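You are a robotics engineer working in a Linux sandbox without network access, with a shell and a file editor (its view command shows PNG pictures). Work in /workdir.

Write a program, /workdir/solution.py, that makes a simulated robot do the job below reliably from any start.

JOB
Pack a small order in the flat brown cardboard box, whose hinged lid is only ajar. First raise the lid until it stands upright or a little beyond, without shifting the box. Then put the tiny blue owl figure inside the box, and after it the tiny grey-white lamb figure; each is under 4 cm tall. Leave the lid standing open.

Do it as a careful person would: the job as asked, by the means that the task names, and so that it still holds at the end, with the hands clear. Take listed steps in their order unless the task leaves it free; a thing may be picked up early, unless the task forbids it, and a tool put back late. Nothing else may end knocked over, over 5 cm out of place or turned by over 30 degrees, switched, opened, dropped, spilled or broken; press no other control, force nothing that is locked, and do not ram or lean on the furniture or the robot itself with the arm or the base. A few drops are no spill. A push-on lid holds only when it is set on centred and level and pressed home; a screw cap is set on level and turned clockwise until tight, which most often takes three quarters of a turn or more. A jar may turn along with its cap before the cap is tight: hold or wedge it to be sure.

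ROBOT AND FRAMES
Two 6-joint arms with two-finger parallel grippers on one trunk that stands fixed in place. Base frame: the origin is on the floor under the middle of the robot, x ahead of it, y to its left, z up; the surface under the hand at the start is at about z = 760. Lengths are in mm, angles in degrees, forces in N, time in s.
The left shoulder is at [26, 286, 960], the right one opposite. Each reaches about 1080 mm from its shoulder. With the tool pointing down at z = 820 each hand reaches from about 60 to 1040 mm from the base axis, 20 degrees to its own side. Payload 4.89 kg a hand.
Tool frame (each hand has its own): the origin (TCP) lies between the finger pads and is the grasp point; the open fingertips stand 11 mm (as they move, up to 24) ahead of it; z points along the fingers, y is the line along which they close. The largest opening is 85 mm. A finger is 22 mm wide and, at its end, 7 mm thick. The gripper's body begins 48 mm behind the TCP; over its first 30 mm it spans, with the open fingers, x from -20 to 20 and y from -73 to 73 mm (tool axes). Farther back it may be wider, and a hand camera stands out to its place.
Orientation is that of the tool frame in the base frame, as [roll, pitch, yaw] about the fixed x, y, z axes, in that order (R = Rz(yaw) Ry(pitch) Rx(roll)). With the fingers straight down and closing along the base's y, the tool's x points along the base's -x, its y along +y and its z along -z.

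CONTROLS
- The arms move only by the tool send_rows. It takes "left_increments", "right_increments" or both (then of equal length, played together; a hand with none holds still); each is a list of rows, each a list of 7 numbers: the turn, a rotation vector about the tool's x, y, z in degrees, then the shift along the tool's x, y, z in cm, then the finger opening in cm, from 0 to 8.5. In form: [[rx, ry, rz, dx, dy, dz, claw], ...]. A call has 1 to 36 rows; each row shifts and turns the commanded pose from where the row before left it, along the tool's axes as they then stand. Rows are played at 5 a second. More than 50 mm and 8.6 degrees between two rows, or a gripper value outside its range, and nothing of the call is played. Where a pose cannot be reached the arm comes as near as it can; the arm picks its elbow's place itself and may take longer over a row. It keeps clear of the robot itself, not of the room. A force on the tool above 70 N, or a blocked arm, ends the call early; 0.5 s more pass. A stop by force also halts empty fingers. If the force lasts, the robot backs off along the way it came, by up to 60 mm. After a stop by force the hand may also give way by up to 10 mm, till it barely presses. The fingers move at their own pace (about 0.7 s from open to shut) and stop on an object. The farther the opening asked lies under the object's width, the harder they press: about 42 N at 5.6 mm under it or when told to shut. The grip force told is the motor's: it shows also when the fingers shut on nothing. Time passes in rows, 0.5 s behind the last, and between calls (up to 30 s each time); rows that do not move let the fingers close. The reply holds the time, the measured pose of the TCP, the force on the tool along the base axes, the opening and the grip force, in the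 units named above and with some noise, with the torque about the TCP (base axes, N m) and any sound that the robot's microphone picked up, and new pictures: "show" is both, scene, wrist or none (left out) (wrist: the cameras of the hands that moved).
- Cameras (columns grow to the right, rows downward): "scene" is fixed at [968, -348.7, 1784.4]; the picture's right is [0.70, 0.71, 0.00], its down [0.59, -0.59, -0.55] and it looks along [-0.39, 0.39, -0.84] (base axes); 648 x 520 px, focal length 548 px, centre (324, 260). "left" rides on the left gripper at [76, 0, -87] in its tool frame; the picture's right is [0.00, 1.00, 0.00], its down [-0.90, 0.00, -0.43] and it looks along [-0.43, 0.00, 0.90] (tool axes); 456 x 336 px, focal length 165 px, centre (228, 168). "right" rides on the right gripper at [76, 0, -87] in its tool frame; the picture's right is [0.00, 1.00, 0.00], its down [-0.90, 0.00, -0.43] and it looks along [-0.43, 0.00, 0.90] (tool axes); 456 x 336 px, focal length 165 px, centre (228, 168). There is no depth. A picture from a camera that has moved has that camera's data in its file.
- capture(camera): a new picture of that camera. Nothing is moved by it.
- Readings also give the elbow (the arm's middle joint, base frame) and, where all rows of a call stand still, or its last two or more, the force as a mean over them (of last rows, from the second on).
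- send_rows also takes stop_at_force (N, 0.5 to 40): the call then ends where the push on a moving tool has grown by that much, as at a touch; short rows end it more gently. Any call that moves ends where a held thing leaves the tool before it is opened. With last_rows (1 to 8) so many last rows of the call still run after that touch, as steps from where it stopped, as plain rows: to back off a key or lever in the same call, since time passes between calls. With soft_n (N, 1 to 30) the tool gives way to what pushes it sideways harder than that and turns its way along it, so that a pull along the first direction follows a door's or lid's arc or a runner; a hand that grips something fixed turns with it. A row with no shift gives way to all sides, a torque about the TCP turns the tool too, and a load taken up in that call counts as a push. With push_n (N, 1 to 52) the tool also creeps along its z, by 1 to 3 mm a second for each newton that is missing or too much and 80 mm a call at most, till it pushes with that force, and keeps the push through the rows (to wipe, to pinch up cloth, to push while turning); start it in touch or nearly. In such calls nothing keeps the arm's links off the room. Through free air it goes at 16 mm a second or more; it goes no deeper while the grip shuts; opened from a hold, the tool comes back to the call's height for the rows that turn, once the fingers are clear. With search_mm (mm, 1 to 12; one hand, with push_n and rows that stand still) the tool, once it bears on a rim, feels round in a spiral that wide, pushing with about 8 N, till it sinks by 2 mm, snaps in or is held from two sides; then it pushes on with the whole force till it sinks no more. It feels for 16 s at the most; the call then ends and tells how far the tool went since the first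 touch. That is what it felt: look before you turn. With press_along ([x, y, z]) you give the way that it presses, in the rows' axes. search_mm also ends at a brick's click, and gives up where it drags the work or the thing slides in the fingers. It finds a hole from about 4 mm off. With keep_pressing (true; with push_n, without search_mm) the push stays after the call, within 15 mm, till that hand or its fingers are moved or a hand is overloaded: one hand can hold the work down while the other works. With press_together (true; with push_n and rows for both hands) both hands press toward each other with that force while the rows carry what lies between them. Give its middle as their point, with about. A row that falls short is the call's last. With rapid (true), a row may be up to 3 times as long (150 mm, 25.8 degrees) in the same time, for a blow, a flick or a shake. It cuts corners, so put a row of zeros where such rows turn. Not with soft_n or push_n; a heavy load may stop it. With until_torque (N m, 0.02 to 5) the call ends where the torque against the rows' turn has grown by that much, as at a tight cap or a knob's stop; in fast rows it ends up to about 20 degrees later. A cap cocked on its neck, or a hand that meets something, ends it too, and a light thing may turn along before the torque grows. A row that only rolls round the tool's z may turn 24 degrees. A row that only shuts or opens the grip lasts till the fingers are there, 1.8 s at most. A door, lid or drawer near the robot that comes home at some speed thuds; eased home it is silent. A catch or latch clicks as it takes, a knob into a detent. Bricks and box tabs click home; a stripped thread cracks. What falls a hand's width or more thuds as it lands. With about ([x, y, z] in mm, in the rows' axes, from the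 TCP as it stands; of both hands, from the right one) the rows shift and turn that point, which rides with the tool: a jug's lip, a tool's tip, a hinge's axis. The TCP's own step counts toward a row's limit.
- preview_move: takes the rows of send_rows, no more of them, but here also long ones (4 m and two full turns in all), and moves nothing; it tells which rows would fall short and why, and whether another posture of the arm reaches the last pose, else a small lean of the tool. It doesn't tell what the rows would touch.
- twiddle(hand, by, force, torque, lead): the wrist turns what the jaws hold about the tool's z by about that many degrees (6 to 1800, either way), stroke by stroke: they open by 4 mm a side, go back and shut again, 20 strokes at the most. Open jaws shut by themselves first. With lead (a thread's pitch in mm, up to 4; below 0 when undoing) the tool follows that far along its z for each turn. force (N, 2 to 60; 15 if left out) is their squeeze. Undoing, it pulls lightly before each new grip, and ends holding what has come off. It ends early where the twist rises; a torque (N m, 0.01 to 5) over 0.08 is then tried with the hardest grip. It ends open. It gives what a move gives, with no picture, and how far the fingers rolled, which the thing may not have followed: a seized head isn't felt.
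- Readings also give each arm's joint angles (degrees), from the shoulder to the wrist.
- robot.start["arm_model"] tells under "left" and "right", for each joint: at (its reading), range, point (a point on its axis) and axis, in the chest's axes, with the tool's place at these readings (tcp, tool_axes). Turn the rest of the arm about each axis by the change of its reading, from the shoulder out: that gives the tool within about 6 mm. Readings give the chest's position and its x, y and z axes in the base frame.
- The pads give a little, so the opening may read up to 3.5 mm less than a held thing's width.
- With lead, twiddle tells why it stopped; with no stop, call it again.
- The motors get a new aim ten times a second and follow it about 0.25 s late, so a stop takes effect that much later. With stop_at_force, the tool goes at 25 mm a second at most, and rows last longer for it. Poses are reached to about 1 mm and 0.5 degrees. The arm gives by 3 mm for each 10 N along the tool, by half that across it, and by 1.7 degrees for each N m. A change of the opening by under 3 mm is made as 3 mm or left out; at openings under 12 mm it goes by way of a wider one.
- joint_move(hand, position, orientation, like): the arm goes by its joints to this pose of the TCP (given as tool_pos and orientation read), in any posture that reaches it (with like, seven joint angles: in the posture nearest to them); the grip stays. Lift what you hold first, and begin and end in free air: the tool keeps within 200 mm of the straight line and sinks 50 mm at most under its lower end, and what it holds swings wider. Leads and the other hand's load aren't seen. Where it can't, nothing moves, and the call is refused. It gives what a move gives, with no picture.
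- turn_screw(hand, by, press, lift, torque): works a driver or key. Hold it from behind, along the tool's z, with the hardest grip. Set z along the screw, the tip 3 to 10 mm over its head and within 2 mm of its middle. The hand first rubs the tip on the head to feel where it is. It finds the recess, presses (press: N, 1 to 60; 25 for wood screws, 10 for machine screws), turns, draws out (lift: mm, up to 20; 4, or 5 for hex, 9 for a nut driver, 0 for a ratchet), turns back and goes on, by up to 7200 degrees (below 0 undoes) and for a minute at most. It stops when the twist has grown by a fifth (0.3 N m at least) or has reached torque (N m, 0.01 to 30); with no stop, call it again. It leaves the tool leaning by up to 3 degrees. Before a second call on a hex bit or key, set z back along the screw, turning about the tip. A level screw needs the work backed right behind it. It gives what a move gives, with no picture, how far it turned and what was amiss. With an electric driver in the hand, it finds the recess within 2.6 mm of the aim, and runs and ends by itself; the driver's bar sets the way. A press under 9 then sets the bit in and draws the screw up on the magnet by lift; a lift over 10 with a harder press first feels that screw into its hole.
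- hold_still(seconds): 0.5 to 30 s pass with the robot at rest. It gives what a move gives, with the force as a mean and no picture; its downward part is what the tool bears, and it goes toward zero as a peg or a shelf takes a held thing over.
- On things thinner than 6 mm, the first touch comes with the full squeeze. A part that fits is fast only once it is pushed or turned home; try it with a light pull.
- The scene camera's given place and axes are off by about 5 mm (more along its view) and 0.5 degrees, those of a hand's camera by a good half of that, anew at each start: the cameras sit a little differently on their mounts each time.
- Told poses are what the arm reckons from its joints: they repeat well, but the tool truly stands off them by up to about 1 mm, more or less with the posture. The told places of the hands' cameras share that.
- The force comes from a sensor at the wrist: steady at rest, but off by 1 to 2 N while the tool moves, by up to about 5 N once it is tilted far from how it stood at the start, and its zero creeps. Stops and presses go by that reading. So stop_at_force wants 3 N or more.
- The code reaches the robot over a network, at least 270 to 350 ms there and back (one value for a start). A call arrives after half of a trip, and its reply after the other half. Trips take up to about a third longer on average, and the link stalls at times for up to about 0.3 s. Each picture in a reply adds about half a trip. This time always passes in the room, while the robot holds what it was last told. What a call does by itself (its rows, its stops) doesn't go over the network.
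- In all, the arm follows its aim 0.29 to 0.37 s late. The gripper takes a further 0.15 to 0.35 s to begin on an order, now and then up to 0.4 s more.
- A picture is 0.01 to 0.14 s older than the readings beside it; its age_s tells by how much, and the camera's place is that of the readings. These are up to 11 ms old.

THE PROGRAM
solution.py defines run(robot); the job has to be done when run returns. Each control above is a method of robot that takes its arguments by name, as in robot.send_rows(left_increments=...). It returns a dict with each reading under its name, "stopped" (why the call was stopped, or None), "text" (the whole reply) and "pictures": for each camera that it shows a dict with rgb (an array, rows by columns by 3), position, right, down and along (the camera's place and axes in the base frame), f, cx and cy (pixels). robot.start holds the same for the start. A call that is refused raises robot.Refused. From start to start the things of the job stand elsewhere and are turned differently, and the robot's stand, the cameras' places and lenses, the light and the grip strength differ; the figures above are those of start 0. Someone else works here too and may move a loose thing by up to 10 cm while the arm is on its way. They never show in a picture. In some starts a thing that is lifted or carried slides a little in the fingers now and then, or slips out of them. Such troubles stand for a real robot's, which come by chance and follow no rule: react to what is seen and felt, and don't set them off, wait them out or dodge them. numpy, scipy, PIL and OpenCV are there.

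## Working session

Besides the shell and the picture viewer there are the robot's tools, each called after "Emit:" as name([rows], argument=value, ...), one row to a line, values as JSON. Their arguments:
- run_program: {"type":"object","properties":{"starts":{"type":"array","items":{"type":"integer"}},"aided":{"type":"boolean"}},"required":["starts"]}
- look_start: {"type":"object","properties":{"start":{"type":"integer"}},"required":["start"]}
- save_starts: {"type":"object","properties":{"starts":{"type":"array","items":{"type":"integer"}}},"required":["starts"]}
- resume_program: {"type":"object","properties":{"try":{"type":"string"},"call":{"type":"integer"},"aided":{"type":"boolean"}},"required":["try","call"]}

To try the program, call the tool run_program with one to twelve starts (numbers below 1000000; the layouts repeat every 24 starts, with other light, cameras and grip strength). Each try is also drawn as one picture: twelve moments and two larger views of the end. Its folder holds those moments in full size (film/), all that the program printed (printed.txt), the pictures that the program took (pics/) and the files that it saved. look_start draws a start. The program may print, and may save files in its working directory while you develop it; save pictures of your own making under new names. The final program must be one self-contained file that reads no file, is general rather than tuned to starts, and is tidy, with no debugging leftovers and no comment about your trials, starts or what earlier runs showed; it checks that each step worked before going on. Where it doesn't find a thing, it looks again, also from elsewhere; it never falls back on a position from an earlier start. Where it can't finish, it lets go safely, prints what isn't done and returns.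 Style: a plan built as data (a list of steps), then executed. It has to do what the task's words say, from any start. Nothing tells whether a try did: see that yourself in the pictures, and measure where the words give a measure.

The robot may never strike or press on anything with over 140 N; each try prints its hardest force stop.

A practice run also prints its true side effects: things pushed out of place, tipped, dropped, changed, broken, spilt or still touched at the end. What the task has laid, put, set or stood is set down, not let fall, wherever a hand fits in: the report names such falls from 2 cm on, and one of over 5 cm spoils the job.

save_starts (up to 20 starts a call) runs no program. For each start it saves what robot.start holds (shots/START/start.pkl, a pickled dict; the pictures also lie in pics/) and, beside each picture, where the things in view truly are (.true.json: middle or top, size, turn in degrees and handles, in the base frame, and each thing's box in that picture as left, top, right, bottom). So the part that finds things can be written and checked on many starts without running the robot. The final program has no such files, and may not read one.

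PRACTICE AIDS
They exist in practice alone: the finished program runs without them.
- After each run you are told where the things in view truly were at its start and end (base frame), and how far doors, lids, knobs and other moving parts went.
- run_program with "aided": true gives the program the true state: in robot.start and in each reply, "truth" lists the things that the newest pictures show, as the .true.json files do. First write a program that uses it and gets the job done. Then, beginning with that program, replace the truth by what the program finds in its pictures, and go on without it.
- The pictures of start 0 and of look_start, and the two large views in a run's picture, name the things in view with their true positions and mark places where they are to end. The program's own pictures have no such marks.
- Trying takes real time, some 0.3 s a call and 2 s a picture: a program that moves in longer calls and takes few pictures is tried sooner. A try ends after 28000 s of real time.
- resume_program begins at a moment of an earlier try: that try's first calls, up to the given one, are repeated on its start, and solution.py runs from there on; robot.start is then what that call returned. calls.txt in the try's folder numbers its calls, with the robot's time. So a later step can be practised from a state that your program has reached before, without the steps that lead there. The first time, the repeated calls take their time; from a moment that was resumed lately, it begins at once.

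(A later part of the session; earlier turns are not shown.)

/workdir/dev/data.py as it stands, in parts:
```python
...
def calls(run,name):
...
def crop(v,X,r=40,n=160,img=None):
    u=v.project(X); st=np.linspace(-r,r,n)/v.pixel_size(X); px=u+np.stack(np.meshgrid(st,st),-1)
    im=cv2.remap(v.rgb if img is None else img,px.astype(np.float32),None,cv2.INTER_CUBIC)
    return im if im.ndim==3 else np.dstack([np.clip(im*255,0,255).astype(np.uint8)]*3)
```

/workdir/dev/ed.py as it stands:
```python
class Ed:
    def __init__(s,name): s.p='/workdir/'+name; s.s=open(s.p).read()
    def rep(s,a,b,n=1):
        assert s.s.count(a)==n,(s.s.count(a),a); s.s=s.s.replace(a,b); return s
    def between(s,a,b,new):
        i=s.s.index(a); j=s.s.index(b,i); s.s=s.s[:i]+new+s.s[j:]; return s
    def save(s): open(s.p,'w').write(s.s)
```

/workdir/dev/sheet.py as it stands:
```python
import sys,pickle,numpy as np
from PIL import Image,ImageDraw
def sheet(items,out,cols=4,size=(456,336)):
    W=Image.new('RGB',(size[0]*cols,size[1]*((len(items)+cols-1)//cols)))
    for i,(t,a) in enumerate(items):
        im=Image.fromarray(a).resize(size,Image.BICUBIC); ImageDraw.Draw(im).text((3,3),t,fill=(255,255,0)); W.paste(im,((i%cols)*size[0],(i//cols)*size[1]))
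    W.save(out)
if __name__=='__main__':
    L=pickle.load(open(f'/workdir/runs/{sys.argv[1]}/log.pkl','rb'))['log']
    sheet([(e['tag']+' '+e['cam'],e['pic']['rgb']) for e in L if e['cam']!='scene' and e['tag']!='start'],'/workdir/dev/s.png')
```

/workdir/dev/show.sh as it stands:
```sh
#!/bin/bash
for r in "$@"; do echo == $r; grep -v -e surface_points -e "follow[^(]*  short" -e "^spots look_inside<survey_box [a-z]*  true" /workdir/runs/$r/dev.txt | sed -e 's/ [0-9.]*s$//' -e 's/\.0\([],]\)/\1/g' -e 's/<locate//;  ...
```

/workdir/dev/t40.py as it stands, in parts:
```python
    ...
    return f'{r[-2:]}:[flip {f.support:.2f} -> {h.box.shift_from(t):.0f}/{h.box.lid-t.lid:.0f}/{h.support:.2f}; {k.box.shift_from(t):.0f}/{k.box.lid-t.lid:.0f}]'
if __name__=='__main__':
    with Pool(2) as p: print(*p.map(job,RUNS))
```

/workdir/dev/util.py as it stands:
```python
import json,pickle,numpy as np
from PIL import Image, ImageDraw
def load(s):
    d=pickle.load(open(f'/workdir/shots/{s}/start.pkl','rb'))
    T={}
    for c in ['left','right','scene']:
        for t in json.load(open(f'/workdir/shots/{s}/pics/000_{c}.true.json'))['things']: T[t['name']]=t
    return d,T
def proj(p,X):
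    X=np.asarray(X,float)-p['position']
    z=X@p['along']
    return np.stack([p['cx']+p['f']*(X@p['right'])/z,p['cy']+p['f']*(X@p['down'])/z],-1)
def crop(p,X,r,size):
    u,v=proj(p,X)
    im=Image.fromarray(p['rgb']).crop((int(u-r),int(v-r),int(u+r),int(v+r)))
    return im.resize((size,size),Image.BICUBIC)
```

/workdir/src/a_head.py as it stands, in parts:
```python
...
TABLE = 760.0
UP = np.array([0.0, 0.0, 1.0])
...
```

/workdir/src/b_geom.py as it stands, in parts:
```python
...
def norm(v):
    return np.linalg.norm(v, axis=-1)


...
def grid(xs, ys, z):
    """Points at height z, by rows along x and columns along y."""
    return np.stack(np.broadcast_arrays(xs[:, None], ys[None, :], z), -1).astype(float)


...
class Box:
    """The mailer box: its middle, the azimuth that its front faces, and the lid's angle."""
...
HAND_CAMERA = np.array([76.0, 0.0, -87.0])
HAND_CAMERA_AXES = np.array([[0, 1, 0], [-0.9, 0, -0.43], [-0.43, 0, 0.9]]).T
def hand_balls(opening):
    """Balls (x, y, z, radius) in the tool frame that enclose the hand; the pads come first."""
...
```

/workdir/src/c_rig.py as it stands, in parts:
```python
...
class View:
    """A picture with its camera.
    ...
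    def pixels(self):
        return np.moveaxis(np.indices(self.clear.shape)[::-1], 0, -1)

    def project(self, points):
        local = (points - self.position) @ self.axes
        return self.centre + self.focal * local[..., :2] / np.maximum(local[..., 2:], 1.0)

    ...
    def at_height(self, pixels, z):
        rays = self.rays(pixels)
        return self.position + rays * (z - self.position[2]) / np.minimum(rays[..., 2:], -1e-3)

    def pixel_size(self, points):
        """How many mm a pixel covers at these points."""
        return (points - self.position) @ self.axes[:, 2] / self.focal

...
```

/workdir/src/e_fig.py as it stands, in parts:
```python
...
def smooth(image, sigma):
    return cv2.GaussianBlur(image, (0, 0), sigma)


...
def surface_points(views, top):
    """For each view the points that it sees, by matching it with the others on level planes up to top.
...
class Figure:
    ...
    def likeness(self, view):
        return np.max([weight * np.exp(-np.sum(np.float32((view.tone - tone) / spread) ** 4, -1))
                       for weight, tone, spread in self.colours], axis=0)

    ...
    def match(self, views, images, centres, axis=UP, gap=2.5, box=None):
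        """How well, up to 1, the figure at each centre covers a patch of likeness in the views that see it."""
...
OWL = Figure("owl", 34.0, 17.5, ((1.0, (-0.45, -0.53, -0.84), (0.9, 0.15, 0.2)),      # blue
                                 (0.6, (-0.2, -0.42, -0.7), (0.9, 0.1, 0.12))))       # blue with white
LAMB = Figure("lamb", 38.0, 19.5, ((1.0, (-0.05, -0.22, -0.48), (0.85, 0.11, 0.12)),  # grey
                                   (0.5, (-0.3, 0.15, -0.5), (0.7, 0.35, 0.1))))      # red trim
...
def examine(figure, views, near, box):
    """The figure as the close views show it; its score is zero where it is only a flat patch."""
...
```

View /workdir/runs/013_start60/film.png

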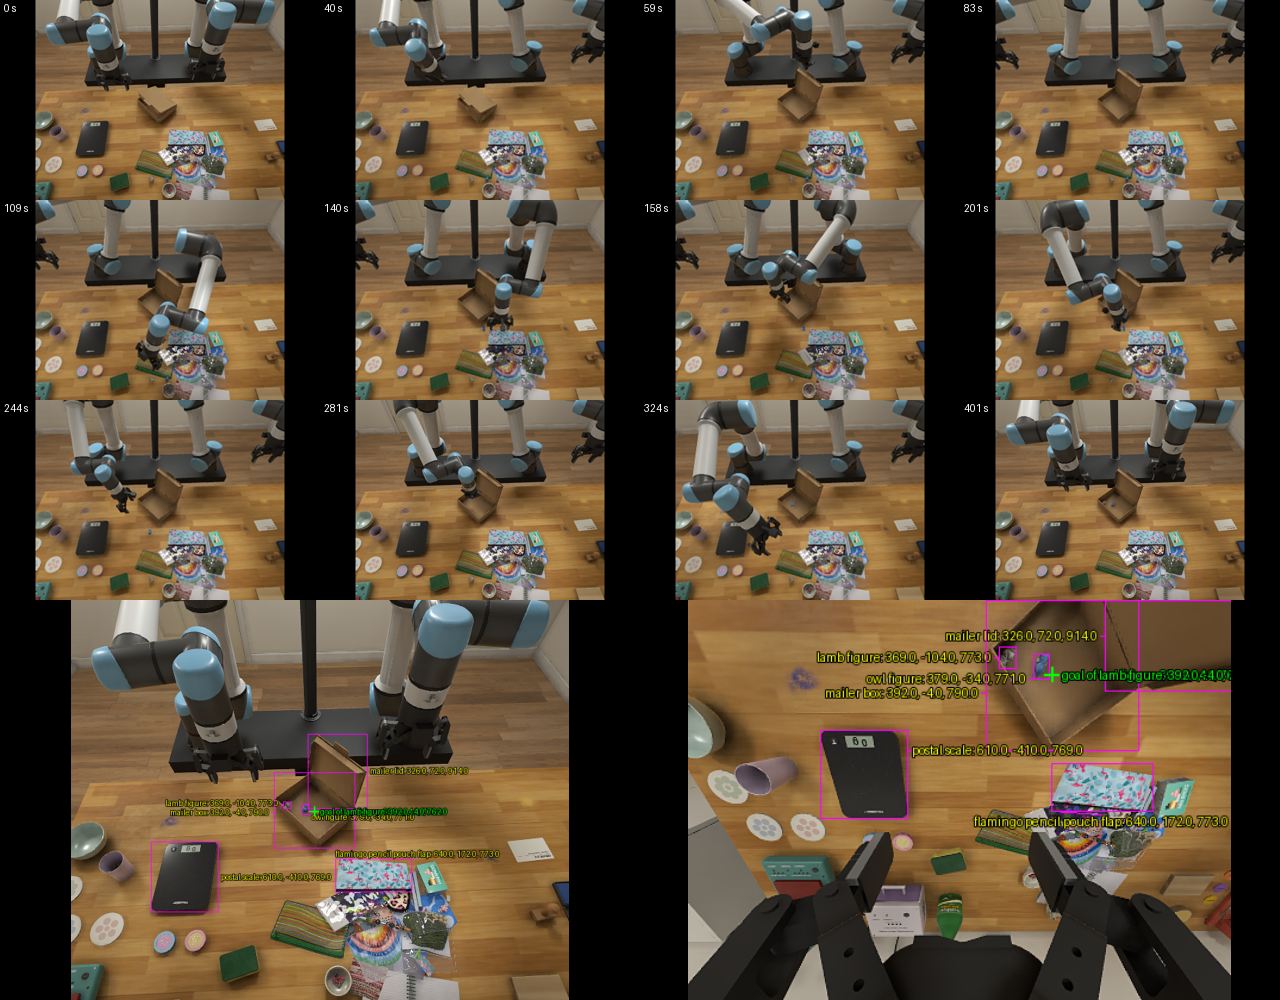

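```bash
cd /workdir && python - <<'E'
import pickle
try:
    D=pickle.load(open('runs/013_start62/log.pkl','rb')); print(len(D['log']))
except Exception as e: print('ERR',e)
E
ls runs/013_start62/pics | head -70 | tr '\n' ' '; du -sh runs; df -h /workdir | tail -1; dev/show.sh 013_start58 | grep -v -e refit_box | head -120
```

```text
ERR Ran out of input
000_left.json 000_left.png 000_right.json 000_right.png 000_scene.json 000_scene.png 004_right.json 004_right.png 007_right.json 007_right.png 009_right.json 009_right.png 010_scene.json 010_scene.png 015_right.json 015_right.png 016_scene.json 016_scene.png 023_right.json 023_right.png 026_right.json 026_right.png 028_right.json 028_right.png 030_scene.json 030_scene.png 032_right.json 032_right.png 035_right.json 035_right.png 039_left.json 039_left.png 042_left.json 042_left.png 044_left.json 044_left.png 047_left.json 047_left.png 050_left.json 050_left.png 052_left.json 052_left.png 054_left.json 054_left.png 057_left.json 057_left.png 063_left.json 063_left.png 074_left.json 074_left.png 076_left.json 076_left.png 079_left.json 079_left.png 080_scene.json 080_scene.png 082_left.json 082_left.png 084_left.json 084_left.png 088_scene.json 088_scene.png 091_left.json 091_left.png 094_left.json 094_left.png 096_left.json 096_left.png 098_left.json 098_left.png 6.9G	runs
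/dev/vda        252G  8.3G   73G  11% /
== 013_start58
shut right 0.0
box_shift confirm_box<raise_lid 1.8 true 5.2
spots guesses owl 0.94@[872, 86, 768] 0.62@[760, 306, 790] 0.52@[840, 258, 778] true [869, 82, 777] tilt 0
spots locate owl 0.80@[872, 78, 768] 0.42@[856, 138, 768] 0.42@[788, 178, 768] true [869, 82, 777] tilt 0
fit_figure locate owl [870.9, 80, 773.7] axis [0, 0, 1] 0.74 true [869, 82, 777] tilt 0
examine locate [870.9, 80, 776.8] score 0.74 level 760.0 n 2090
placing right tilt 25 az 0.0 [866.7, 80, 791.4] -> ([400, 102, 793], 20, 25.0) room 17.0
fit_figure pick owl [868.8, 85.5, 776.8] axis [0, 0, 1] 0.94 true [869, 82, 777] tilt 0
shut right 16.6
shut right 0.0
DROPPED at [741, 223, 871]
spots guesses owl 1.92@[760, 246, 768] 0.70@[828, 270, 768] 0.69@[792, 286, 768] true [754, 236, 772] tilt 82
spots locate owl 0.45@[756, 238, 768] 0.42@[736, 314, 790] 0.35@[772, 274, 778] true [754, 236, 772] tilt 82
fit_figure locate owl [754.3, 234.9, 772.4] axis [0.5, 0.9, 0] 0.80 true [754, 236, 772] tilt 82
examine locate [754.3, 234.9, 772.4] score 0.80 level 762.6 n 3071
placing left tilt 15 az -120.0 [755.6, 237.1, 789.6] -> ([337, 106, 789], -70, 15.0) room 13.0
fit_figure pick owl [755.3, 234.8, 772.4] axis [0.5, 0.9, 0] 0.82 true [754, 236, 772] tilt 82
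follow pick STOP short [0.9, -0.1, 12.6] w 49.3
shut left 0.0
spots locate owl 0.45@[754, 235, 778] 0.42@[734, 315, 790] 0.41@[774, 275, 768] true [754, 236, 772] tilt 82
fit_figure locate owl [754, 235, 772] axis [0.5, 0.9, 0] 0.73 true [754, 236, 772] tilt 82
examine locate [754, 235, 772] score 0.73 level 761.9 n 3137
placing left tilt 15 az -120.0 [755.3, 237.2, 788.9] -> ([339, 100, 789], -70, 15.0) room 14.0
fit_figure pick owl [755.9, 234.9, 772] axis [0.5, 0.9, 0] 0.84 true [754, 236, 772] tilt 82
follow pick STOP short [0.1, -0.7, 9] w 49.3
shut left 14.7
box_shift confirm_box<carry 0.4 true 6.9
placing left tilt 15 az -120.0 [756.4, 236.5, 799.9] -> ([319, 118, 800], 120, 15.0) room 13.0
follow carry STOP short [36.2, -38.4, -3.3] w 0.0
spots look_inside owl 0.84@[392, 99, 768] true [395, 101, 772] tilt 85
spots look_inside lamb 0.31@[410, 113, 768] true [908, -49, 779] tilt 0
spots guesses lamb 1.20@[912, -50, 790] 1.20@[412, 102, 790] 1.06@[824, 286, 778] true [908, -49, 779] tilt 0
spots locate lamb 1.20@[900, -50, 790] 0.52@[940, 78, 790] 0.47@[816, 26, 768] true [908, -49, 779] tilt 0
fit_figure locate lamb [905.8, -51.4, 783.9] axis [0, 0, 1] 0.86 true [908, -49, 779] tilt 0
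examine locate [905.8, -51.4, 782.2] score 0.86 level 760.0 n 703
placing right tilt 25 az 70.0 [904.3, -55.4, 791.4] -> ([332, 99, 793], 70, 25.0) room 13.0
fit_figure pick lamb [906.7, -44.7, 782.2] axis [0, 0, 1] 0.87 true [908, -49, 779] tilt 0
shut right 18.9
shut right 0.0
DROPPED at [677, 293, 871]
spots look_inside owl 0.79@[397, 103, 768] true [395, 101, 772] tilt 85
spots look_inside lamb 0.30@[410, 117, 778] 0.21@[389, 87, 778] true [716, 320, 783] tilt 83
spots guesses lamb 1.13@[416, 106, 790] 1.10@[820, 290, 778] 0.99@[720, 322, 778] true [716, 320, 783] tilt 83
spots locate lamb 0.68@[720, 434, 768] 0.54@[940, 98, 790] 0.45@[852, 398, 768] true [716, 320, 783] tilt 83
fit_figure locate lamb [811.5, 284.1, 775.8] axis [-0.3, 1, 0] 0.30 true [716, 320, 783] tilt 83
examine locate [811.5, 284.1, 778.3] score 0.30 level 768.1 n 1241
fit_figure locate lamb [723.5, 436.9, 760.5] axis [0, 0, 1] 0.56 true [716, 320, 783] tilt 83
examine locate [723.5, 436.9, 764.9] score 0.00 level 760.0 n 3359
spots locate lamb 0.59@[722, 434, 768] 0.47@[786, 410, 768] 0.44@[854, 394, 778] true [716, 320, 783] tilt 83
fit_figure locate lamb [773.5, 376.3, 817.7] axis [-0.9, 0.5, 0] 0.12 true [716, 320, 783] tilt 83
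examine locate [773.5, 376.3, 821.3] score 0.12 level 766.1 n 2425
spots locate lamb 0.57@[942, 95, 790] 0.54@[922, 63, 790] 0.40@[714, 71, 790] true [716, 320, 783] tilt 83
fit_figure locate lamb [924.2, 64.9, 795.1] axis [1, 0, 0] 0.28 true [716, 320, 783] tilt 83
examine locate [924.2, 64.9, 798] score 0.28 level 761.0 n 960
fit_figure locate lamb [930.7, 66.6, 794.1] axis [1, 0.3, 0] 0.28 true [716, 320, 783] tilt 83
examine locate [930.7, 66.6, 796.1] score 0.28 level 779.2 n 747
spots locate lamb 0.57@[933, 59, 778] 0.44@[933, 103, 790] 0.42@[1025, 139, 778] true [716, 320, 783] tilt 83
spots locate lamb 0.64@[720, 434, 778] 0.47@[776, 406, 790] 0.44@[856, 394, 778] true [716, 320, 783] tilt 83
fit_figure locate lamb [777, 373.3, 811.5] axis [-0.9, 0.5, 0] 0.14 true [716, 320, 783] tilt 83
examine locate [777, 373.3, 813.6] score 0.14 level 765.1 n 2181
fit_figure locate lamb [717.8, 320.7, 779.5] axis [1, 0.3, 0] 0.44 true [716, 320, 783] tilt 83
examine locate [717.8, 320.7, 781.5] score 0.44 level 771.7 n 3177
spots locate lamb 0.37@[720, 54, 768] 0.33@[740, 214, 790] 0.33@[828, 278, 768] true [716, 320, 783] tilt 83
spots locate lamb 0.40@[704, 70, 790] 0.36@[760, 102, 790] 0.35@[408, 106, 768] true [716, 320, 783] tilt 83
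spots locate lamb 0.55@[946, 76, 790] 0.49@[714, -20, 778] 0.46@[782, -76, 768] true [716, 320, 783] tilt 83
fit_figure locate lamb [782.7, -66.9, 772.3] axis [0.5, 0.9, 0] 0.12 true [716, 320, 783] tilt 83
examine locate [782.7, -66.9, 769.3] score 0.00 level 760.0 n 924
fit_figure locate lamb [709.9, -35, 765.1] axis [0.3, 1, 0] 0.11 true [716, 320, 783] tilt 83
examine locate [709.9, -35, 762.5] score 0.00 level 760.0 n 520
spots locate lamb 0.76@[718, 434, 768] 0.55@[794, 206, 778] 0.45@[858, 394, 768] true [716, 320, 783] tilt 83
fit_figure locate lamb [871, 349.2, 770] axis [-1, 0.3, 0] 0.24 true [716, 320, 783] tilt 83
examine locate [871, 349.2, 774.4] score 0.00 level 764.6 n 1264
fit_figure locate lamb [803.3, 193.1, 760.2] axis [-0.3, 1, 0] 0.54 true [716, 320, 783] tilt 83
examine locate [803.3, 193.1, 760.8] score 0.00 level 760.0 n 1681
spots locate lamb 0.45@[698, -374, 790] 0.42@[1026, -154, 790] 0.42@[786, -362, 768] true [716, 320, 783] tilt 83
fit_figure locate lamb [697.7, -360.7, 781.4] axis [0, 1, 0] 0.33 true [716, 320, 783] tilt 83
examine locate [697.7, -360.7, 777.5] score 0.00 level 767.7 n 457
spots locate lamb 0.45@[572, 116, 768] 0.40@[572, 176, 778] 0.30@[400, 92, 778] true [716, 320, 783] tilt 83
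fit_figure locate lamb [571.8, 118.7, 767.4] axis [0.3, 1, 0] 0.13 true [716, 320, 783] tilt 83
examine locate [571.8, 118.7, 765] score 0.00 level 760.0 n 1789
spots locate lamb 0.44@[648, 390, 790] 0.42@[660, 326, 768] 0.39@[596, 318, 768] true [716, 320, 783] tilt 83
spots locate lamb 0.38@[396, -446, 778] 0.30@[696, -342, 768] 0.29@[520, -414, 778] true [716, 320, 783] tilt 83
spots look_inside owl 0.83@[391, 95, 778] true [395, 101, 772] tilt 85
spots look_inside lamb 0.32@[404, 102, 778] 0.23@[395, 83, 778] true [716, 320, 783] tilt 83
spots guesses lamb 1.18@[416, 102, 790] 1.09@[824, 282, 790] 0.98@[720, 322, 778] true [716, 320, 783] tilt 83
spots locate lamb 0.65@[720, 430, 768] 0.55@[948, 94, 778] 0.46@[800, 198, 768] true [716, 320, 783] tilt 83
fit_figure locate lamb [803.6, 192.5, 760.1] axis [0, 1, 0] 0.56 true [716, 320, 783] tilt 83
examine locate [803.6, 192.5, 758.1] score 0.00 level 760.0 n 967
fit_figure locate lamb [812.3, 283.2, 775.9] axis [-0.3, 1, 0] 0.31 true [716, 320, 783] tilt 83
examine locate [812.3, 283.2, 776.8] score 0.31 level 766.4 n 1348
spots locate lamb 0.61@[722, 434, 768] 0.48@[786, 410, 768] 0.40@[830, 282, 768] true [716, 320, 783] tilt 83
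fit_figure locate lamb [723.4, 436.8, 759.7] axis [0, 0, 1] 0.57 true [716, 320, 783] tilt 83
examine locate [723.4, 436.8, 763.9] score 0.00 level 760.0 n 3292
fit_figure locate lamb [774, 374.2, 800.2] axis [0.5, 0.9, 0] 0.12 true [716, 320, 783] tilt 83
examine locate [774, 374.2, 804] score 0.12 level 766.4 n 2878
spots locate lamb 0.54@[942, 95, 790] 0.53@[918, 63, 790] 0.41@[750, 215, 768] true [716, 320, 783] tilt 83
fit_figure locate lamb [930.4, 66.4, 794.1] axis [1, 0.3, 0] 0.28 true [716, 320, 783] tilt 83
examine locate [930.4, 66.4, 796.4] score 0.28 level 772.9 n 813
fit_figure locate lamb [926.9, 64.7, 793.7] axis [1, 0, 0] 0.29 true [716, 320, 783] tilt 83
examine locate [926.9, 64.7, 796.7] score 0.29 level 760.2 n 1027
spots locate lamb 0.56@[929, 63, 790] 0.44@[929, 107, 790] 0.41@[749, 219, 768] true [716, 320, 783] tilt 83
spots locate lamb 0.68@[720, 434, 778] 0.52@[856, 394, 778] 0.46@[776, 406, 790] true [716, 320, 783] tilt 83
fit_figure locate lamb [775.4, 372.7, 815.5] axis [-0.7, 0.7, 0] 0.12 true [716, 320, 783] tilt 83
examine locate [775.4, 372.7, 819.1] score 0.12 level 766.3 n 2123
fit_figure locate lamb [866.3, 396.6, 760.1] axis [1, 0, 0] 0.28 true [716, 320, 783] tilt 83
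examine locate [866.3, 396.6, 764.1] score 0.00 level 760.0 n 1894
spots locate lamb 0.45@[828, 294, 768] 0.44@[696, 294, 790] 0.43@[748, 218, 768] true [716, 320, 783] tilt 83
spots locate lamb 0.46@[596, 314, 768] 0.43@[700, 298, 790] 0.38@[572, 118, 768] true [716, 320, 783] tilt 83
fit_figure locate lamb [581.4, 200.4, 766.8] axis [1, 0, 0] 0.12 true [716, 320, 783] tilt 83
examine locate [581.4, 200.4, 762.3] score 0.00 level 760.0 n 2562
fit_figure locate lamb [599.7, 312.9, 767.9] axis [0.5, 0.9, 0] 0.13 true [716, 320, 783] tilt 83
examine locate [599.7, 312.9, 765.8] score 0.00 level 760.0 n 4307
spots locate lamb 0.55@[946, 76, 790] 0.47@[714, -16, 778] 0.46@[818, 32, 768] true [716, 320, 783] tilt 83
fit_figure locate lamb [827.9, 48.5, 764.6] axis [0.3, 1, 0] 0.14 true [716, 320, 783] tilt 83
examine locate [827.9, 48.5, 762.7] score 0.00 level 760.0 n 1926
fit_figure locate lamb [707.8, -36.2, 770.2] axis [0.3, 1, 0] 0.11 true [716, 320, 783] tilt 83
examine locate [707.8, -36.2, 767.4] score 0.00 level 760.0 n 485
spots locate lamb 0.74@[718, 434, 768] 0.53@[794, 206, 778] 0.43@[858, 394, 768] true [716, 320, 783] tilt 83
fit_figure locate lamb [871.8, 349.3, 771.8] axis [1, 0, 0] 0.25 true [716, 320, 783] tilt 83
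```

View /workdir/runs/013_start62/film.png

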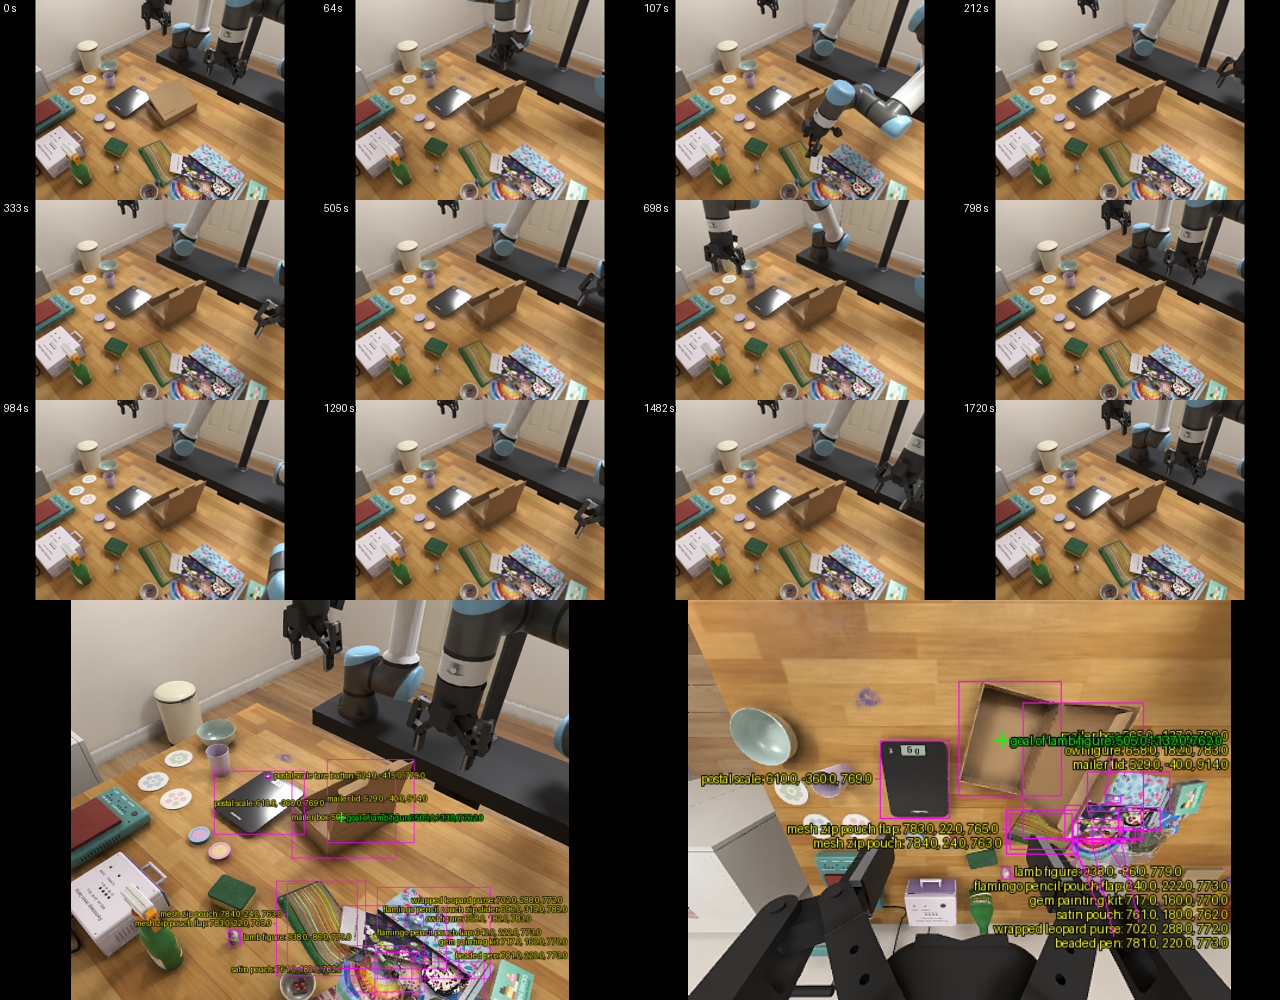

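```bash
cd /workdir && cat runs/013_start62/pics/088_scene.json; echo; cat > dev/t41.py <<'E'
from data import *
import json
from PIL import Image
def picview(path,wood=None):
    j=json.load(open(path[:-4]+'.json')); pic=dict(j); pic['rgb']=np.array(Image.open(path).convert('RGB'))
    cam=os.path.basename(path)[4:-4]
    return View(cam,pic,([],[]),wood)
if __name__=='__main__':
    X=np.array([658,182,783.])
    ims=[]
    for f in sorted(glob.glob('/workdir/runs/013_start62/pics/*.png'))[:130]:
        v=picview(f,np.zeros(3,np.float32)); u=v.project(X)
        if 0<u[0]<v.rgb.shape[1] and 0<u[1]<v.rgb.shape[0] and (v.pixel_size(X)<1.6 or v.camera=='scene'):
            im=crop(v,X,60,200); cv2.putText(im,os.path.basename(f)[:-4],(2,12),0,0.4,(255,255,0),1); ims.append(im)
    print(len(ims)); ims=ims[:24]
    while len(ims)%6: ims.append(0*ims[0])
    Image.fromarray(np.vstack([np.hstack(ims[i:i+6]) for i in range(0,len(ims),6)])).save('/tmp/a.png')
E
cd dev && python t41.py
```

```text
{"position": [1126.2, 323.2, 1558.1], "right": [-0.6538, 0.7567, 0.0], "down": [0.5204, 0.4496, -0.726], "along": [-0.5493, -0.4746, -0.6877], "f": 519.9, "cx": 324.0, "cy": 260.0, "age_s": 0.07}
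22
```

View /tmp/a.png

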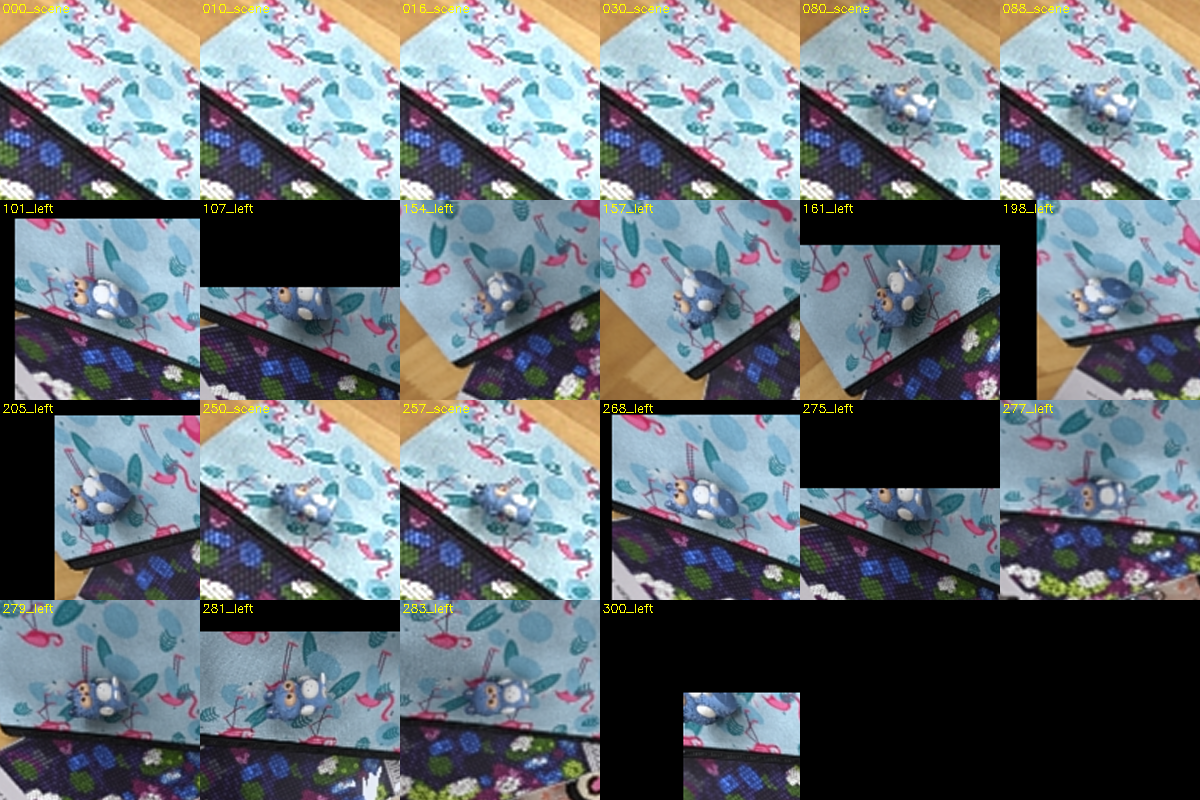

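```bash
cd /workdir/dev && cat > t42.py <<'E'
from data import *
from t41 import picview
from PIL import Image
import matplotlib; from matplotlib import cm
def pics62(ids,cam='left'):
    P='/workdir/runs/013_start62/pics/'
    w=picview(P+'000_'+cam+'.png').wood
    out=[]
    for i in ids:
        v=picview(P+f'{i:03d}_{cam}.png',w)
        R=v.axes@HAND_CAMERA_AXES.T; p=v.position-R@HAND_CAMERA; hb=hand_balls(85.)
        import json
        j=json.load(open(P+f'{i:03d}_{cam}.json')); j['rgb']=v.rgb
        out.append(View(cam,j,(p+hb[:,:3]@R.T,hb[:,3]),w))
    return out
if __name__=='__main__':
    X=np.array([658,182,783.])
    V=pics62([277,279,281,283])
    C=surface_points(V,85.)
    rows=[]
    for v,c in zip(V,C):
        z=c[...,2]; h=(cm.turbo(np.nan_to_num((z-755)/50).clip(0,1))[...,:3]*255).astype(np.uint8)*np.isfinite(z)[...,None]
        rows.append(np.vstack([crop(v,X,110,300),crop(v,X,110,300,h.astype(np.uint8)),crop(v,X,110,300,OWL.likeness(v).astype(np.float32))]))
    Image.fromarray(np.hstack(rows)).save('/tmp/a.png')
    s=examine(OWL,V,X,None); print(s.centre,s.axis,s.score,s.level)
E
python t42.py
```

```text
Traceback (most recent call last):
  File "/workdir/dev/t42.py", line 4, in <module>
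    import matplotlib; from matplotlib import cm
    ^^^^^^^^^^^^^^^^^
ModuleNotFoundError: No module named 'matplotlib'
```

View /tmp/a.png

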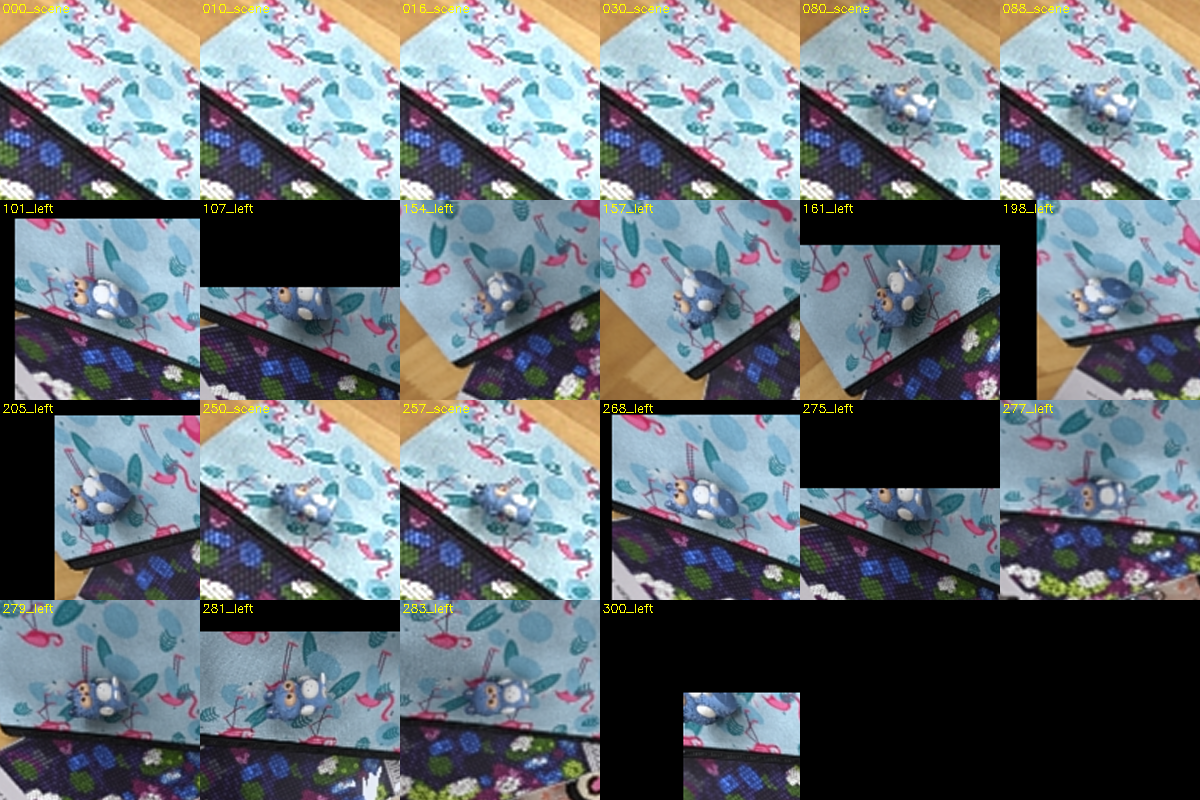

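```bash
cd /workdir/dev && python - <<'E'
from ed import Ed
Ed('dev/t42.py').rep("import matplotlib; from matplotlib import cm\n","def turbo(z,lo=755,span=50): return np.ascontiguousarray(cv2.applyColorMap((np.nan_to_num((z-lo)/span).clip(0,1)*255).astype(np.uint8),cv2.COLORMAP_TURBO)[...,::-1]*np.isfinite(z)[...,None]).astype(np.uint8)\n").rep("h=(cm.turbo(np.nan_to_num((z-755)/50).clip(0,1))[...,:3]*255).astype(np.uint8)*np.isfinite(z)[...,None]","h=turbo(z)").save()
E
python t42.py
```

```text
[663.25983325 168.9021223  784.69958179] [0. 0. 1.] 0.3014147 767.699581786474
```

View /tmp/a.png

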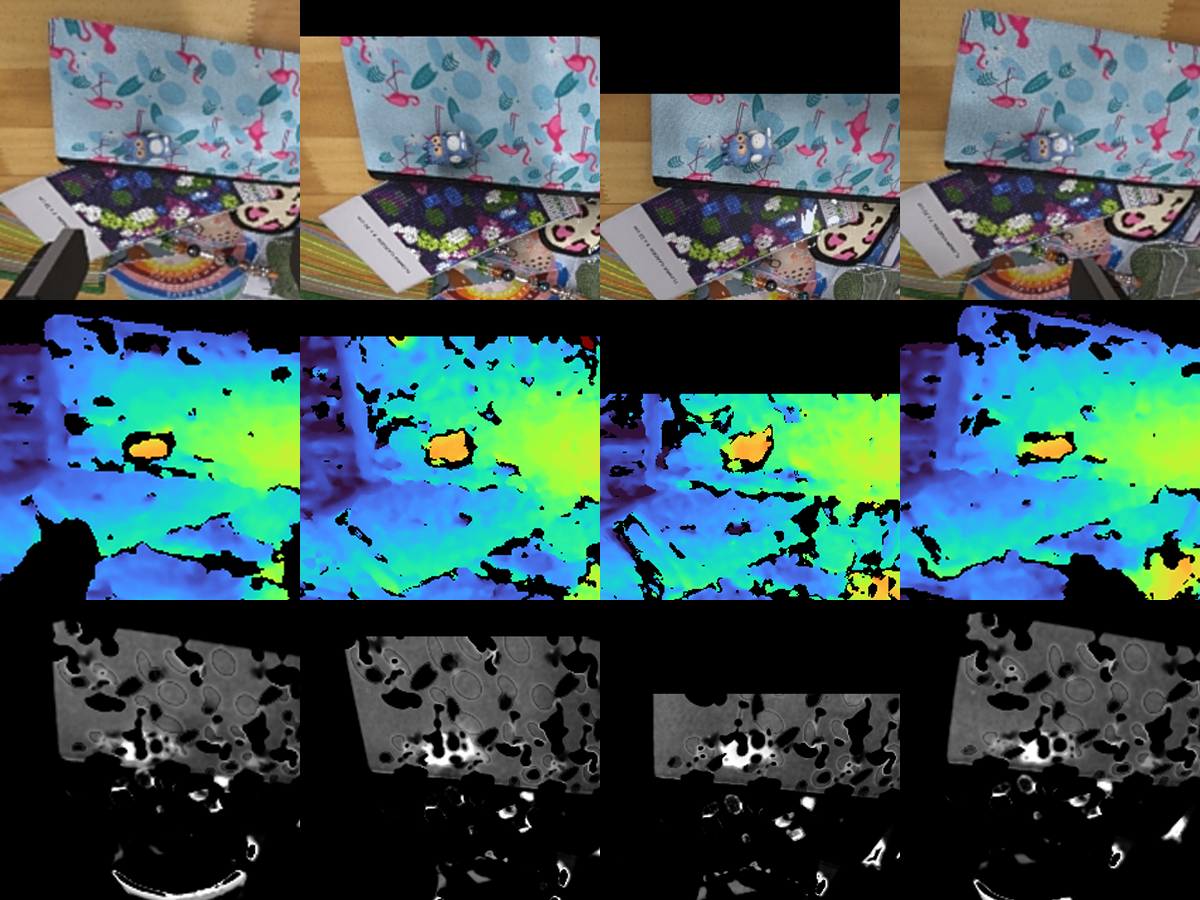

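```bash
cd /workdir/dev && cat > t43.py <<'E'
# cache close-view sets with clouds
from data import *
from t42 import pics62
out=[]
def add(run,fig,V,near,box,T):
    C=surface_points(V,85.)
    for v in V: v.tone=np.float32(v.tone)
    out.append(dict(run=run,fig=fig,V=[v.__dict__ for v in V],C=[np.float32(c[...,2]) for c in C],near=near,box=None if box is None else (box.x,box.y,box.facing,box.lid),T=T))
for ids in ([277,279,281,283],):
    add('62','owl',pics62(ids),np.array([658,182,783.]),None,dict(centre=[658,182,783],tilt=85))
for run in sorted(os.listdir('/workdir/runs')):
    if run<'009' or run=='013_start62': continue
    try: L=calls(run,'examine')
    except Exception as e: print(run,e); continue
    seen=[]
    for who,a,T in L:
        t=T.get(a[0].name+' figure')
        key=np.r_[a[2][:2],t['centre'][:2]]
        if any(abs(key-k).max()<15 for k in seen): continue
        seen.append(key)
        add(run,a[0].name,a[1],a[2],a[3],t)
    print(run,len(L),len(out),flush=True)
pickle.dump(out,open('/tmp/close.pkl','wb'))
E
time python t43.py; ls -la /tmp/close.pkl; free -g
```

```text
009_start34 2 3
009_start35 2 5
009_start36 2 7
009_start39 6 13
009_start40 2 15
009_start41 2 17
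010_start42 2 19
010_start43 2 21
010_start44 2 23
010_start45 2 25
010_start46 2 27
010_start47 2 29
011_start49 3 32
011_start50 5 37
011_start51 2 39
011_start53 3 41
011_start55 2 43
011_start57 3 45
012_start52 3 47
012_start56 3 49
012_start61 3 51
013_start58 54 72
013_start59 8 79
013_start60 4 83
-rw-r--r-- 1 agent agent 1170131627 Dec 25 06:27 /tmp/close.pkl
               total        used        free      shared  buff/cache   available
Mem:               3           0           2           0           0           3
Swap:              0           0           0
real	2m40.054s
user	3m11.297s
sys	0m20.581s
```

```bash
cd /workdir/dev && mkdir -p /tmp/close && python - <<'E'
import pickle
D=pickle.load(open('/tmp/close.pkl','rb'))
for i,d in enumerate(D): pickle.dump(d,open(f'/tmp/close/{i:03d}.pkl','wb'))
E
rm /tmp/close.pkl
cat > closeset.py <<'E'
from data import *
def samples(sel=None):
    for i,f in enumerate(sorted(glob.glob('/tmp/close/*.pkl'))):
        if sel is not None and i not in sel: continue
        d=pickle.load(open(f,'rb')); V=[]
        for x in d['V']:
            v=View.__new__(View); v.__dict__=x; V.append(v)
        d['V']=V; d['C']=[v.at_height(v.pixels(),z[...,None].astype(float)) for v,z in zip(V,d['C'])]
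        d['fig']={'owl':OWL,'lamb':LAMB}[d['fig']]; d['box']=d['box'] and Box(*d['box']); d['i']=i
        yield d
E
cat > t44.py <<'E'
from closeset import *
def relief(cloud):
    z=cloud[...,2]
    nearest=ndimage.distance_transform_edt(np.isnan(z),return_distances=False,return_indices=True)
    height=np.uint8(2*(z[tuple(nearest)]-TABLE+25).clip(0,127))
    return (height-cv2.medianBlur(height,45).astype(np.float32))/2
def bump(fig,v,c,lo=4,span=6,need=0.45):
    raised=((relief(c)-lo)/span).clip(0,1)*v.clear
    tint=smooth(np.float32(fig.likeness(v))*raised,4)/(smooth(raised,4)+0.05)
    return raised*(tint/need).clip(0,1)
def peaks(fig,V,images,near,box,r=130):
    st=np.arange(-r,r+1,3.0)
    centres=grid(near[0]+st,near[1]+st,TABLE)+np.array([8.,16,24,32,40])[:,None,None,None]*UP
    s=fig.match(V,images,centres,box=box)
    pk=(s==ndimage.maximum_filter(s,(9,13,13)))&(s>0.2)
    return sorted(zip(centres[pk],s[pk]),key=lambda x:-x[1])
if __name__=='__main__':
  for d in samples():
    fig,V=d['fig'],d['V']; t=np.array(d['T']['centre'],float)
    I=[bump(fig,v,c) for v,c in zip(V,d['C'])]
    P=peaks(fig,V,I,d['near'],d['box'])
    tp=[s for c,s in P if norm((c-t)[:2])<18]; fp=[(c,s) for c,s in P if norm((c-t)[:2])>=25]
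    print(d['i'],d['run'],fig.name,'tilt',d['T']['tilt'],'off',int(norm((t-d['near'])[:2])),'TP',np.round(tp[:1],2),'FP',[(np.round(c).astype(int).tolist(),round(float(s),2)) for c,s in fp[:2]],flush=True)
E
time python t44.py
```

```text
0 62 owl tilt 85 off 0 TP [0.74] FP []
1 009_start34 owl tilt 0 off 3 TP [0.92] FP []
2 009_start34 lamb tilt 0 off 8 TP [0.95] FP [([951, 63, 800], 0.37), ([786, 75, 800], 0.29)]
3 009_start35 owl tilt 0 off 4 TP [0.97] FP []
4 009_start35 lamb tilt 0 off 8 TP [0.86] FP [([942, 28, 784], 0.51), ([942, -32, 800], 0.41)]
5 009_start36 owl tilt 0 off 5 TP [0.92] FP []
6 009_start36 lamb tilt 0 off 2 TP [1.] FP [([939, 12, 792], 0.48), ([795, 39, 784], 0.46)]
7 009_start39 owl tilt 0 off 2 TP [0.86] FP [([864, 152, 768], 0.31)]
8 009_start39 lamb tilt 0 off 152 TP [0.76] FP []
9 009_start39 lamb tilt 0 off 332 TP [] FP [([1022, -296, 800], 0.29), ([1034, -488, 800], 0.22)]
10 009_start39 lamb tilt 0 off 433 TP [] FP [([665, -405, 768], 0.21)]
11 009_start39 lamb tilt 0 off 197 TP [] FP [([801, 48, 768], 0.32)]
12 009_start39 lamb tilt 0 off 5 TP [0.93] FP [([923, 66, 800], 0.45), ([773, 75, 800], 0.36)]
13 009_start40 owl tilt 0 off 1 TP [0.88] FP [([780, 180, 776], 0.22)]
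14 009_start40 lamb tilt 0 off 8 TP [0.96] FP [([892, 88, 800], 0.53), ([943, 70, 800], 0.35)]
15 009_start41 owl tilt 0 off 2 TP [0.92] FP []
16 009_start41 lamb tilt 0 off 2 TP [0.86] FP [([938, 16, 800], 0.55), ([896, 40, 800], 0.47)]
17 010_start42 owl tilt 0 off 1 TP [0.89] FP [([858, 168, 776], 0.24)]
18 010_start42 lamb tilt 0 off 3 TP [0.95] FP [([896, 90, 792], 0.3), ([950, 72, 800], 0.28)]
19 010_start43 owl tilt 0 off 1 TP [0.94] FP []
20 010_start43 lamb tilt 0 off 7 TP [0.98] FP [([908, -28, 776], 0.45), ([917, 26, 792], 0.36)]
21 010_start44 owl tilt 0 off 2 TP [0.92] FP [([898, 98, 768], 0.27)]
22 010_start44 lamb tilt 0 off 1 TP [0.99] FP [([947, 34, 784], 0.47), ([851, 31, 792], 0.43)]
23 010_start45 owl tilt 0 off 3 TP [0.91] FP []
24 010_start45 lamb tilt 0 off 7 TP [0.88] FP [([899, 35, 784], 0.38), ([938, 14, 800], 0.36)]
25 010_start46 owl tilt 0 off 2 TP [0.89] FP []
26 010_start46 lamb tilt 0 off 11 TP [0.97] FP [([945, 22, 800], 0.51), ([900, 46, 800], 0.45)]
27 010_start47 owl tilt 0 off 1 TP [0.94] FP []
28 010_start47 lamb tilt 0 off 4 TP [0.96] FP [([894, 94, 792], 0.37), ([930, 58, 800], 0.37)]
29 011_start49 owl tilt 0 off 2 TP [0.88] FP []
30 011_start49 lamb tilt 0 off 7 TP [0.94] FP [([943, 13, 800], 0.49), ([904, 34, 800], 0.43)]
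31 011_start49 lamb tilt 87 off 2 TP [0.65] FP []
32 011_start50 owl tilt 0 off 2 TP [0.88] FP []
33 011_start50 lamb tilt 0 off 402 TP [] FP [([1023, -192, 800], 0.29), ([948, -261, 792], 0.23)]
34 011_start50 lamb tilt 0 off 475 TP [] FP [([770, 371, 776], 0.51), ([809, 449, 768], 0.24)]
35 011_start50 lamb tilt 0 off 324 TP [] FP [([935, 411, 792], 0.57), ([992, 372, 792], 0.32)]
36 011_start50 lamb tilt 0 off 1 TP [0.95] FP [([1041, 210, 784], 0.62), ([933, 171, 784], 0.56)]
37 011_start51 owl tilt 0 off 5 TP [0.96] FP []
38 011_start51 lamb tilt 0 off 3 TP [0.97] FP [([902, 122, 792], 0.47), ([1019, 209, 792], 0.42)]
39 011_start53 owl tilt 0 off 5 TP [0.84] FP []
40 011_start53 lamb tilt 0 off 3 TP [0.94] FP [([897, 85, 800], 0.47), ([948, 73, 776], 0.32)]
41 011_start55 owl tilt 0 off 3 TP [0.91] FP []
42 011_start55 lamb tilt 0 off 6 TP [0.98] FP [([901, 32, 776], 0.61), ([952, 26, 800], 0.39)]
43 011_start57 owl tilt 0 off 8 TP [0.9] FP []
44 011_start57 lamb tilt 0 off 9 TP [0.87] FP []
45 012_start52 owl tilt 0 off 2 TP [0.88] FP []
46 012_start52 lamb tilt 0 off 3 TP [0.89] FP [([783, 40, 776], 0.46)]
47 012_start56 owl tilt 0 off 5 TP [0.92] FP [([897, 149, 784], 0.24)]
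48 012_start56 lamb tilt 0 off 2 TP [0.99] FP [([945, 85, 792], 0.45), ([999, 70, 800], 0.4)]
49 012_start61 owl tilt 0 off 3 TP [0.88] FP []
50 012_start61 lamb tilt 0 off 5 TP [0.91] FP []
51 013_start58 owl tilt 0 off 5 TP [0.94] FP []
52 013_start58 owl tilt 82 off 2 TP [0.25] FP []
53 013_start58 lamb tilt 0 off 8 TP [0.88] FP [([944, 69, 800], 0.53), ([788, 78, 800], 0.32)]
54 013_start58 lamb tilt 83 off 101 TP [0.77] FP [([811, 273, 792], 0.35), ([940, 363, 768], 0.29)]
55 013_start58 lamb tilt 83 off 114 TP [0.59] FP [([782, 319, 776], 0.4), ([812, 397, 768], 0.22)]
56 013_start58 lamb tilt 83 off 114 TP [0.47] FP [([902, 280, 800], 0.38), ([770, 322, 768], 0.38)]
57 013_start58 lamb tilt 83 off 319 TP [] FP [([941, 112, 792], 0.48), ([1019, 220, 800], 0.44)]
58 013_start58 lamb tilt 83 off 329 TP [] FP [([930, 116, 792], 0.49), ([1038, 161, 792], 0.44)]
59 013_start58 lamb tilt 83 off 25 TP [0.9] FP [([793, 396, 768], 0.43), ([787, 213, 768], 0.41)]
60 013_start58 lamb tilt 83 off 401 TP [] FP [([721, 43, 800], 0.22)]
61 013_start58 lamb tilt 83 off 340 TP [] FP [([782, 81, 784], 0.49)]
62 013_start58 lamb tilt 83 off 149 TP [] FP [([816, 274, 776], 0.33), ([765, 331, 800], 0.28)]
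63 013_start58 lamb tilt 83 off 138 TP [] FP [([796, 94, 768], 0.46), ([898, 76, 800], 0.46)]
64 013_start58 lamb tilt 83 off 694 TP [] FP [([637, -399, 800], 0.24)]
65 013_start58 lamb tilt 83 off 249 TP [] FP []
66 013_start58 lamb tilt 83 off 158 TP [] FP [([960, 369, 768], 0.33), ([765, 357, 784], 0.3)]
67 013_start58 lamb tilt 83 off 205 TP [] FP [([698, 295, 800], 0.37)]
68 013_start58 lamb tilt 83 off 120 TP [0.83] FP []
69 013_start58 lamb tilt 83 off 305 TP [] FP [([922, 124, 776], 0.54), ([940, 64, 792], 0.53)]
70 013_start58 lamb tilt 83 off 678 TP [] FP [([658, -428, 792], 0.25), ([640, -398, 792], 0.23)]
71 013_start58 lamb tilt 83 off 56 TP [0.81] FP [([776, 394, 784], 0.44), ([779, 325, 784], 0.41)]
72 013_start59 owl tilt 0 off 4 TP [0.96] FP []
73 013_start59 owl tilt 92 off 16 TP [0.78] FP [([741, 211, 792], 0.32)]
74 013_start59 owl tilt 92 off 141 TP [0.78] FP []
75 013_start59 owl tilt 92 off 59 TP [0.75] FP []
76 013_start59 owl tilt 92 off 118 TP [0.39] FP []
77 013_start59 lamb tilt 0 off 5 TP [0.91] FP [([1050, 63, 784], 0.44), ([948, -30, 792], 0.4)]
78 013_start59 lamb tilt 87 off 5 TP [0.6] FP []
79 013_start60 owl tilt 0 off 2 TP [0.9] FP []
80 013_start60 owl tilt 88 off 3 TP [0.54] FP []
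81 013_start60 owl tilt 88 off 5 TP [0.66] FP []
82 013_start60 lamb tilt 0 off 2 TP [0.92] FP [([915, 66, 776], 0.46), ([948, 15, 776], 0.36)]
real	0m47.133s
user	0m47.410s
sys	0m0.414s
```

```bash
cd /workdir/dev && cat > t45.py <<'E'
from t44 import *
from t42 import turbo
from PIL import Image
cols=[]
for d in samples([int(a) for a in sys.argv[1:]]):
    X=np.array(d['T']['centre'],float)
    for k in (1,3):
        v,c=d['V'][k],d['C'][k]
        cols.append(np.vstack([crop(v,X,50,150),crop(v,X,50,150,turbo(c[...,2])),crop(v,X,50,150,np.float32(d['fig'].likeness(v))),crop(v,X,50,150,np.float32(relief(c)/15)),crop(v,X,50,150,np.float32(bump(d['fig'],v,c)))]))
Image.fromarray(np.hstack(cols)).save('/tmp/a.png')
E
python t45.py 52 59 73 80
```

```text
(no output)
```

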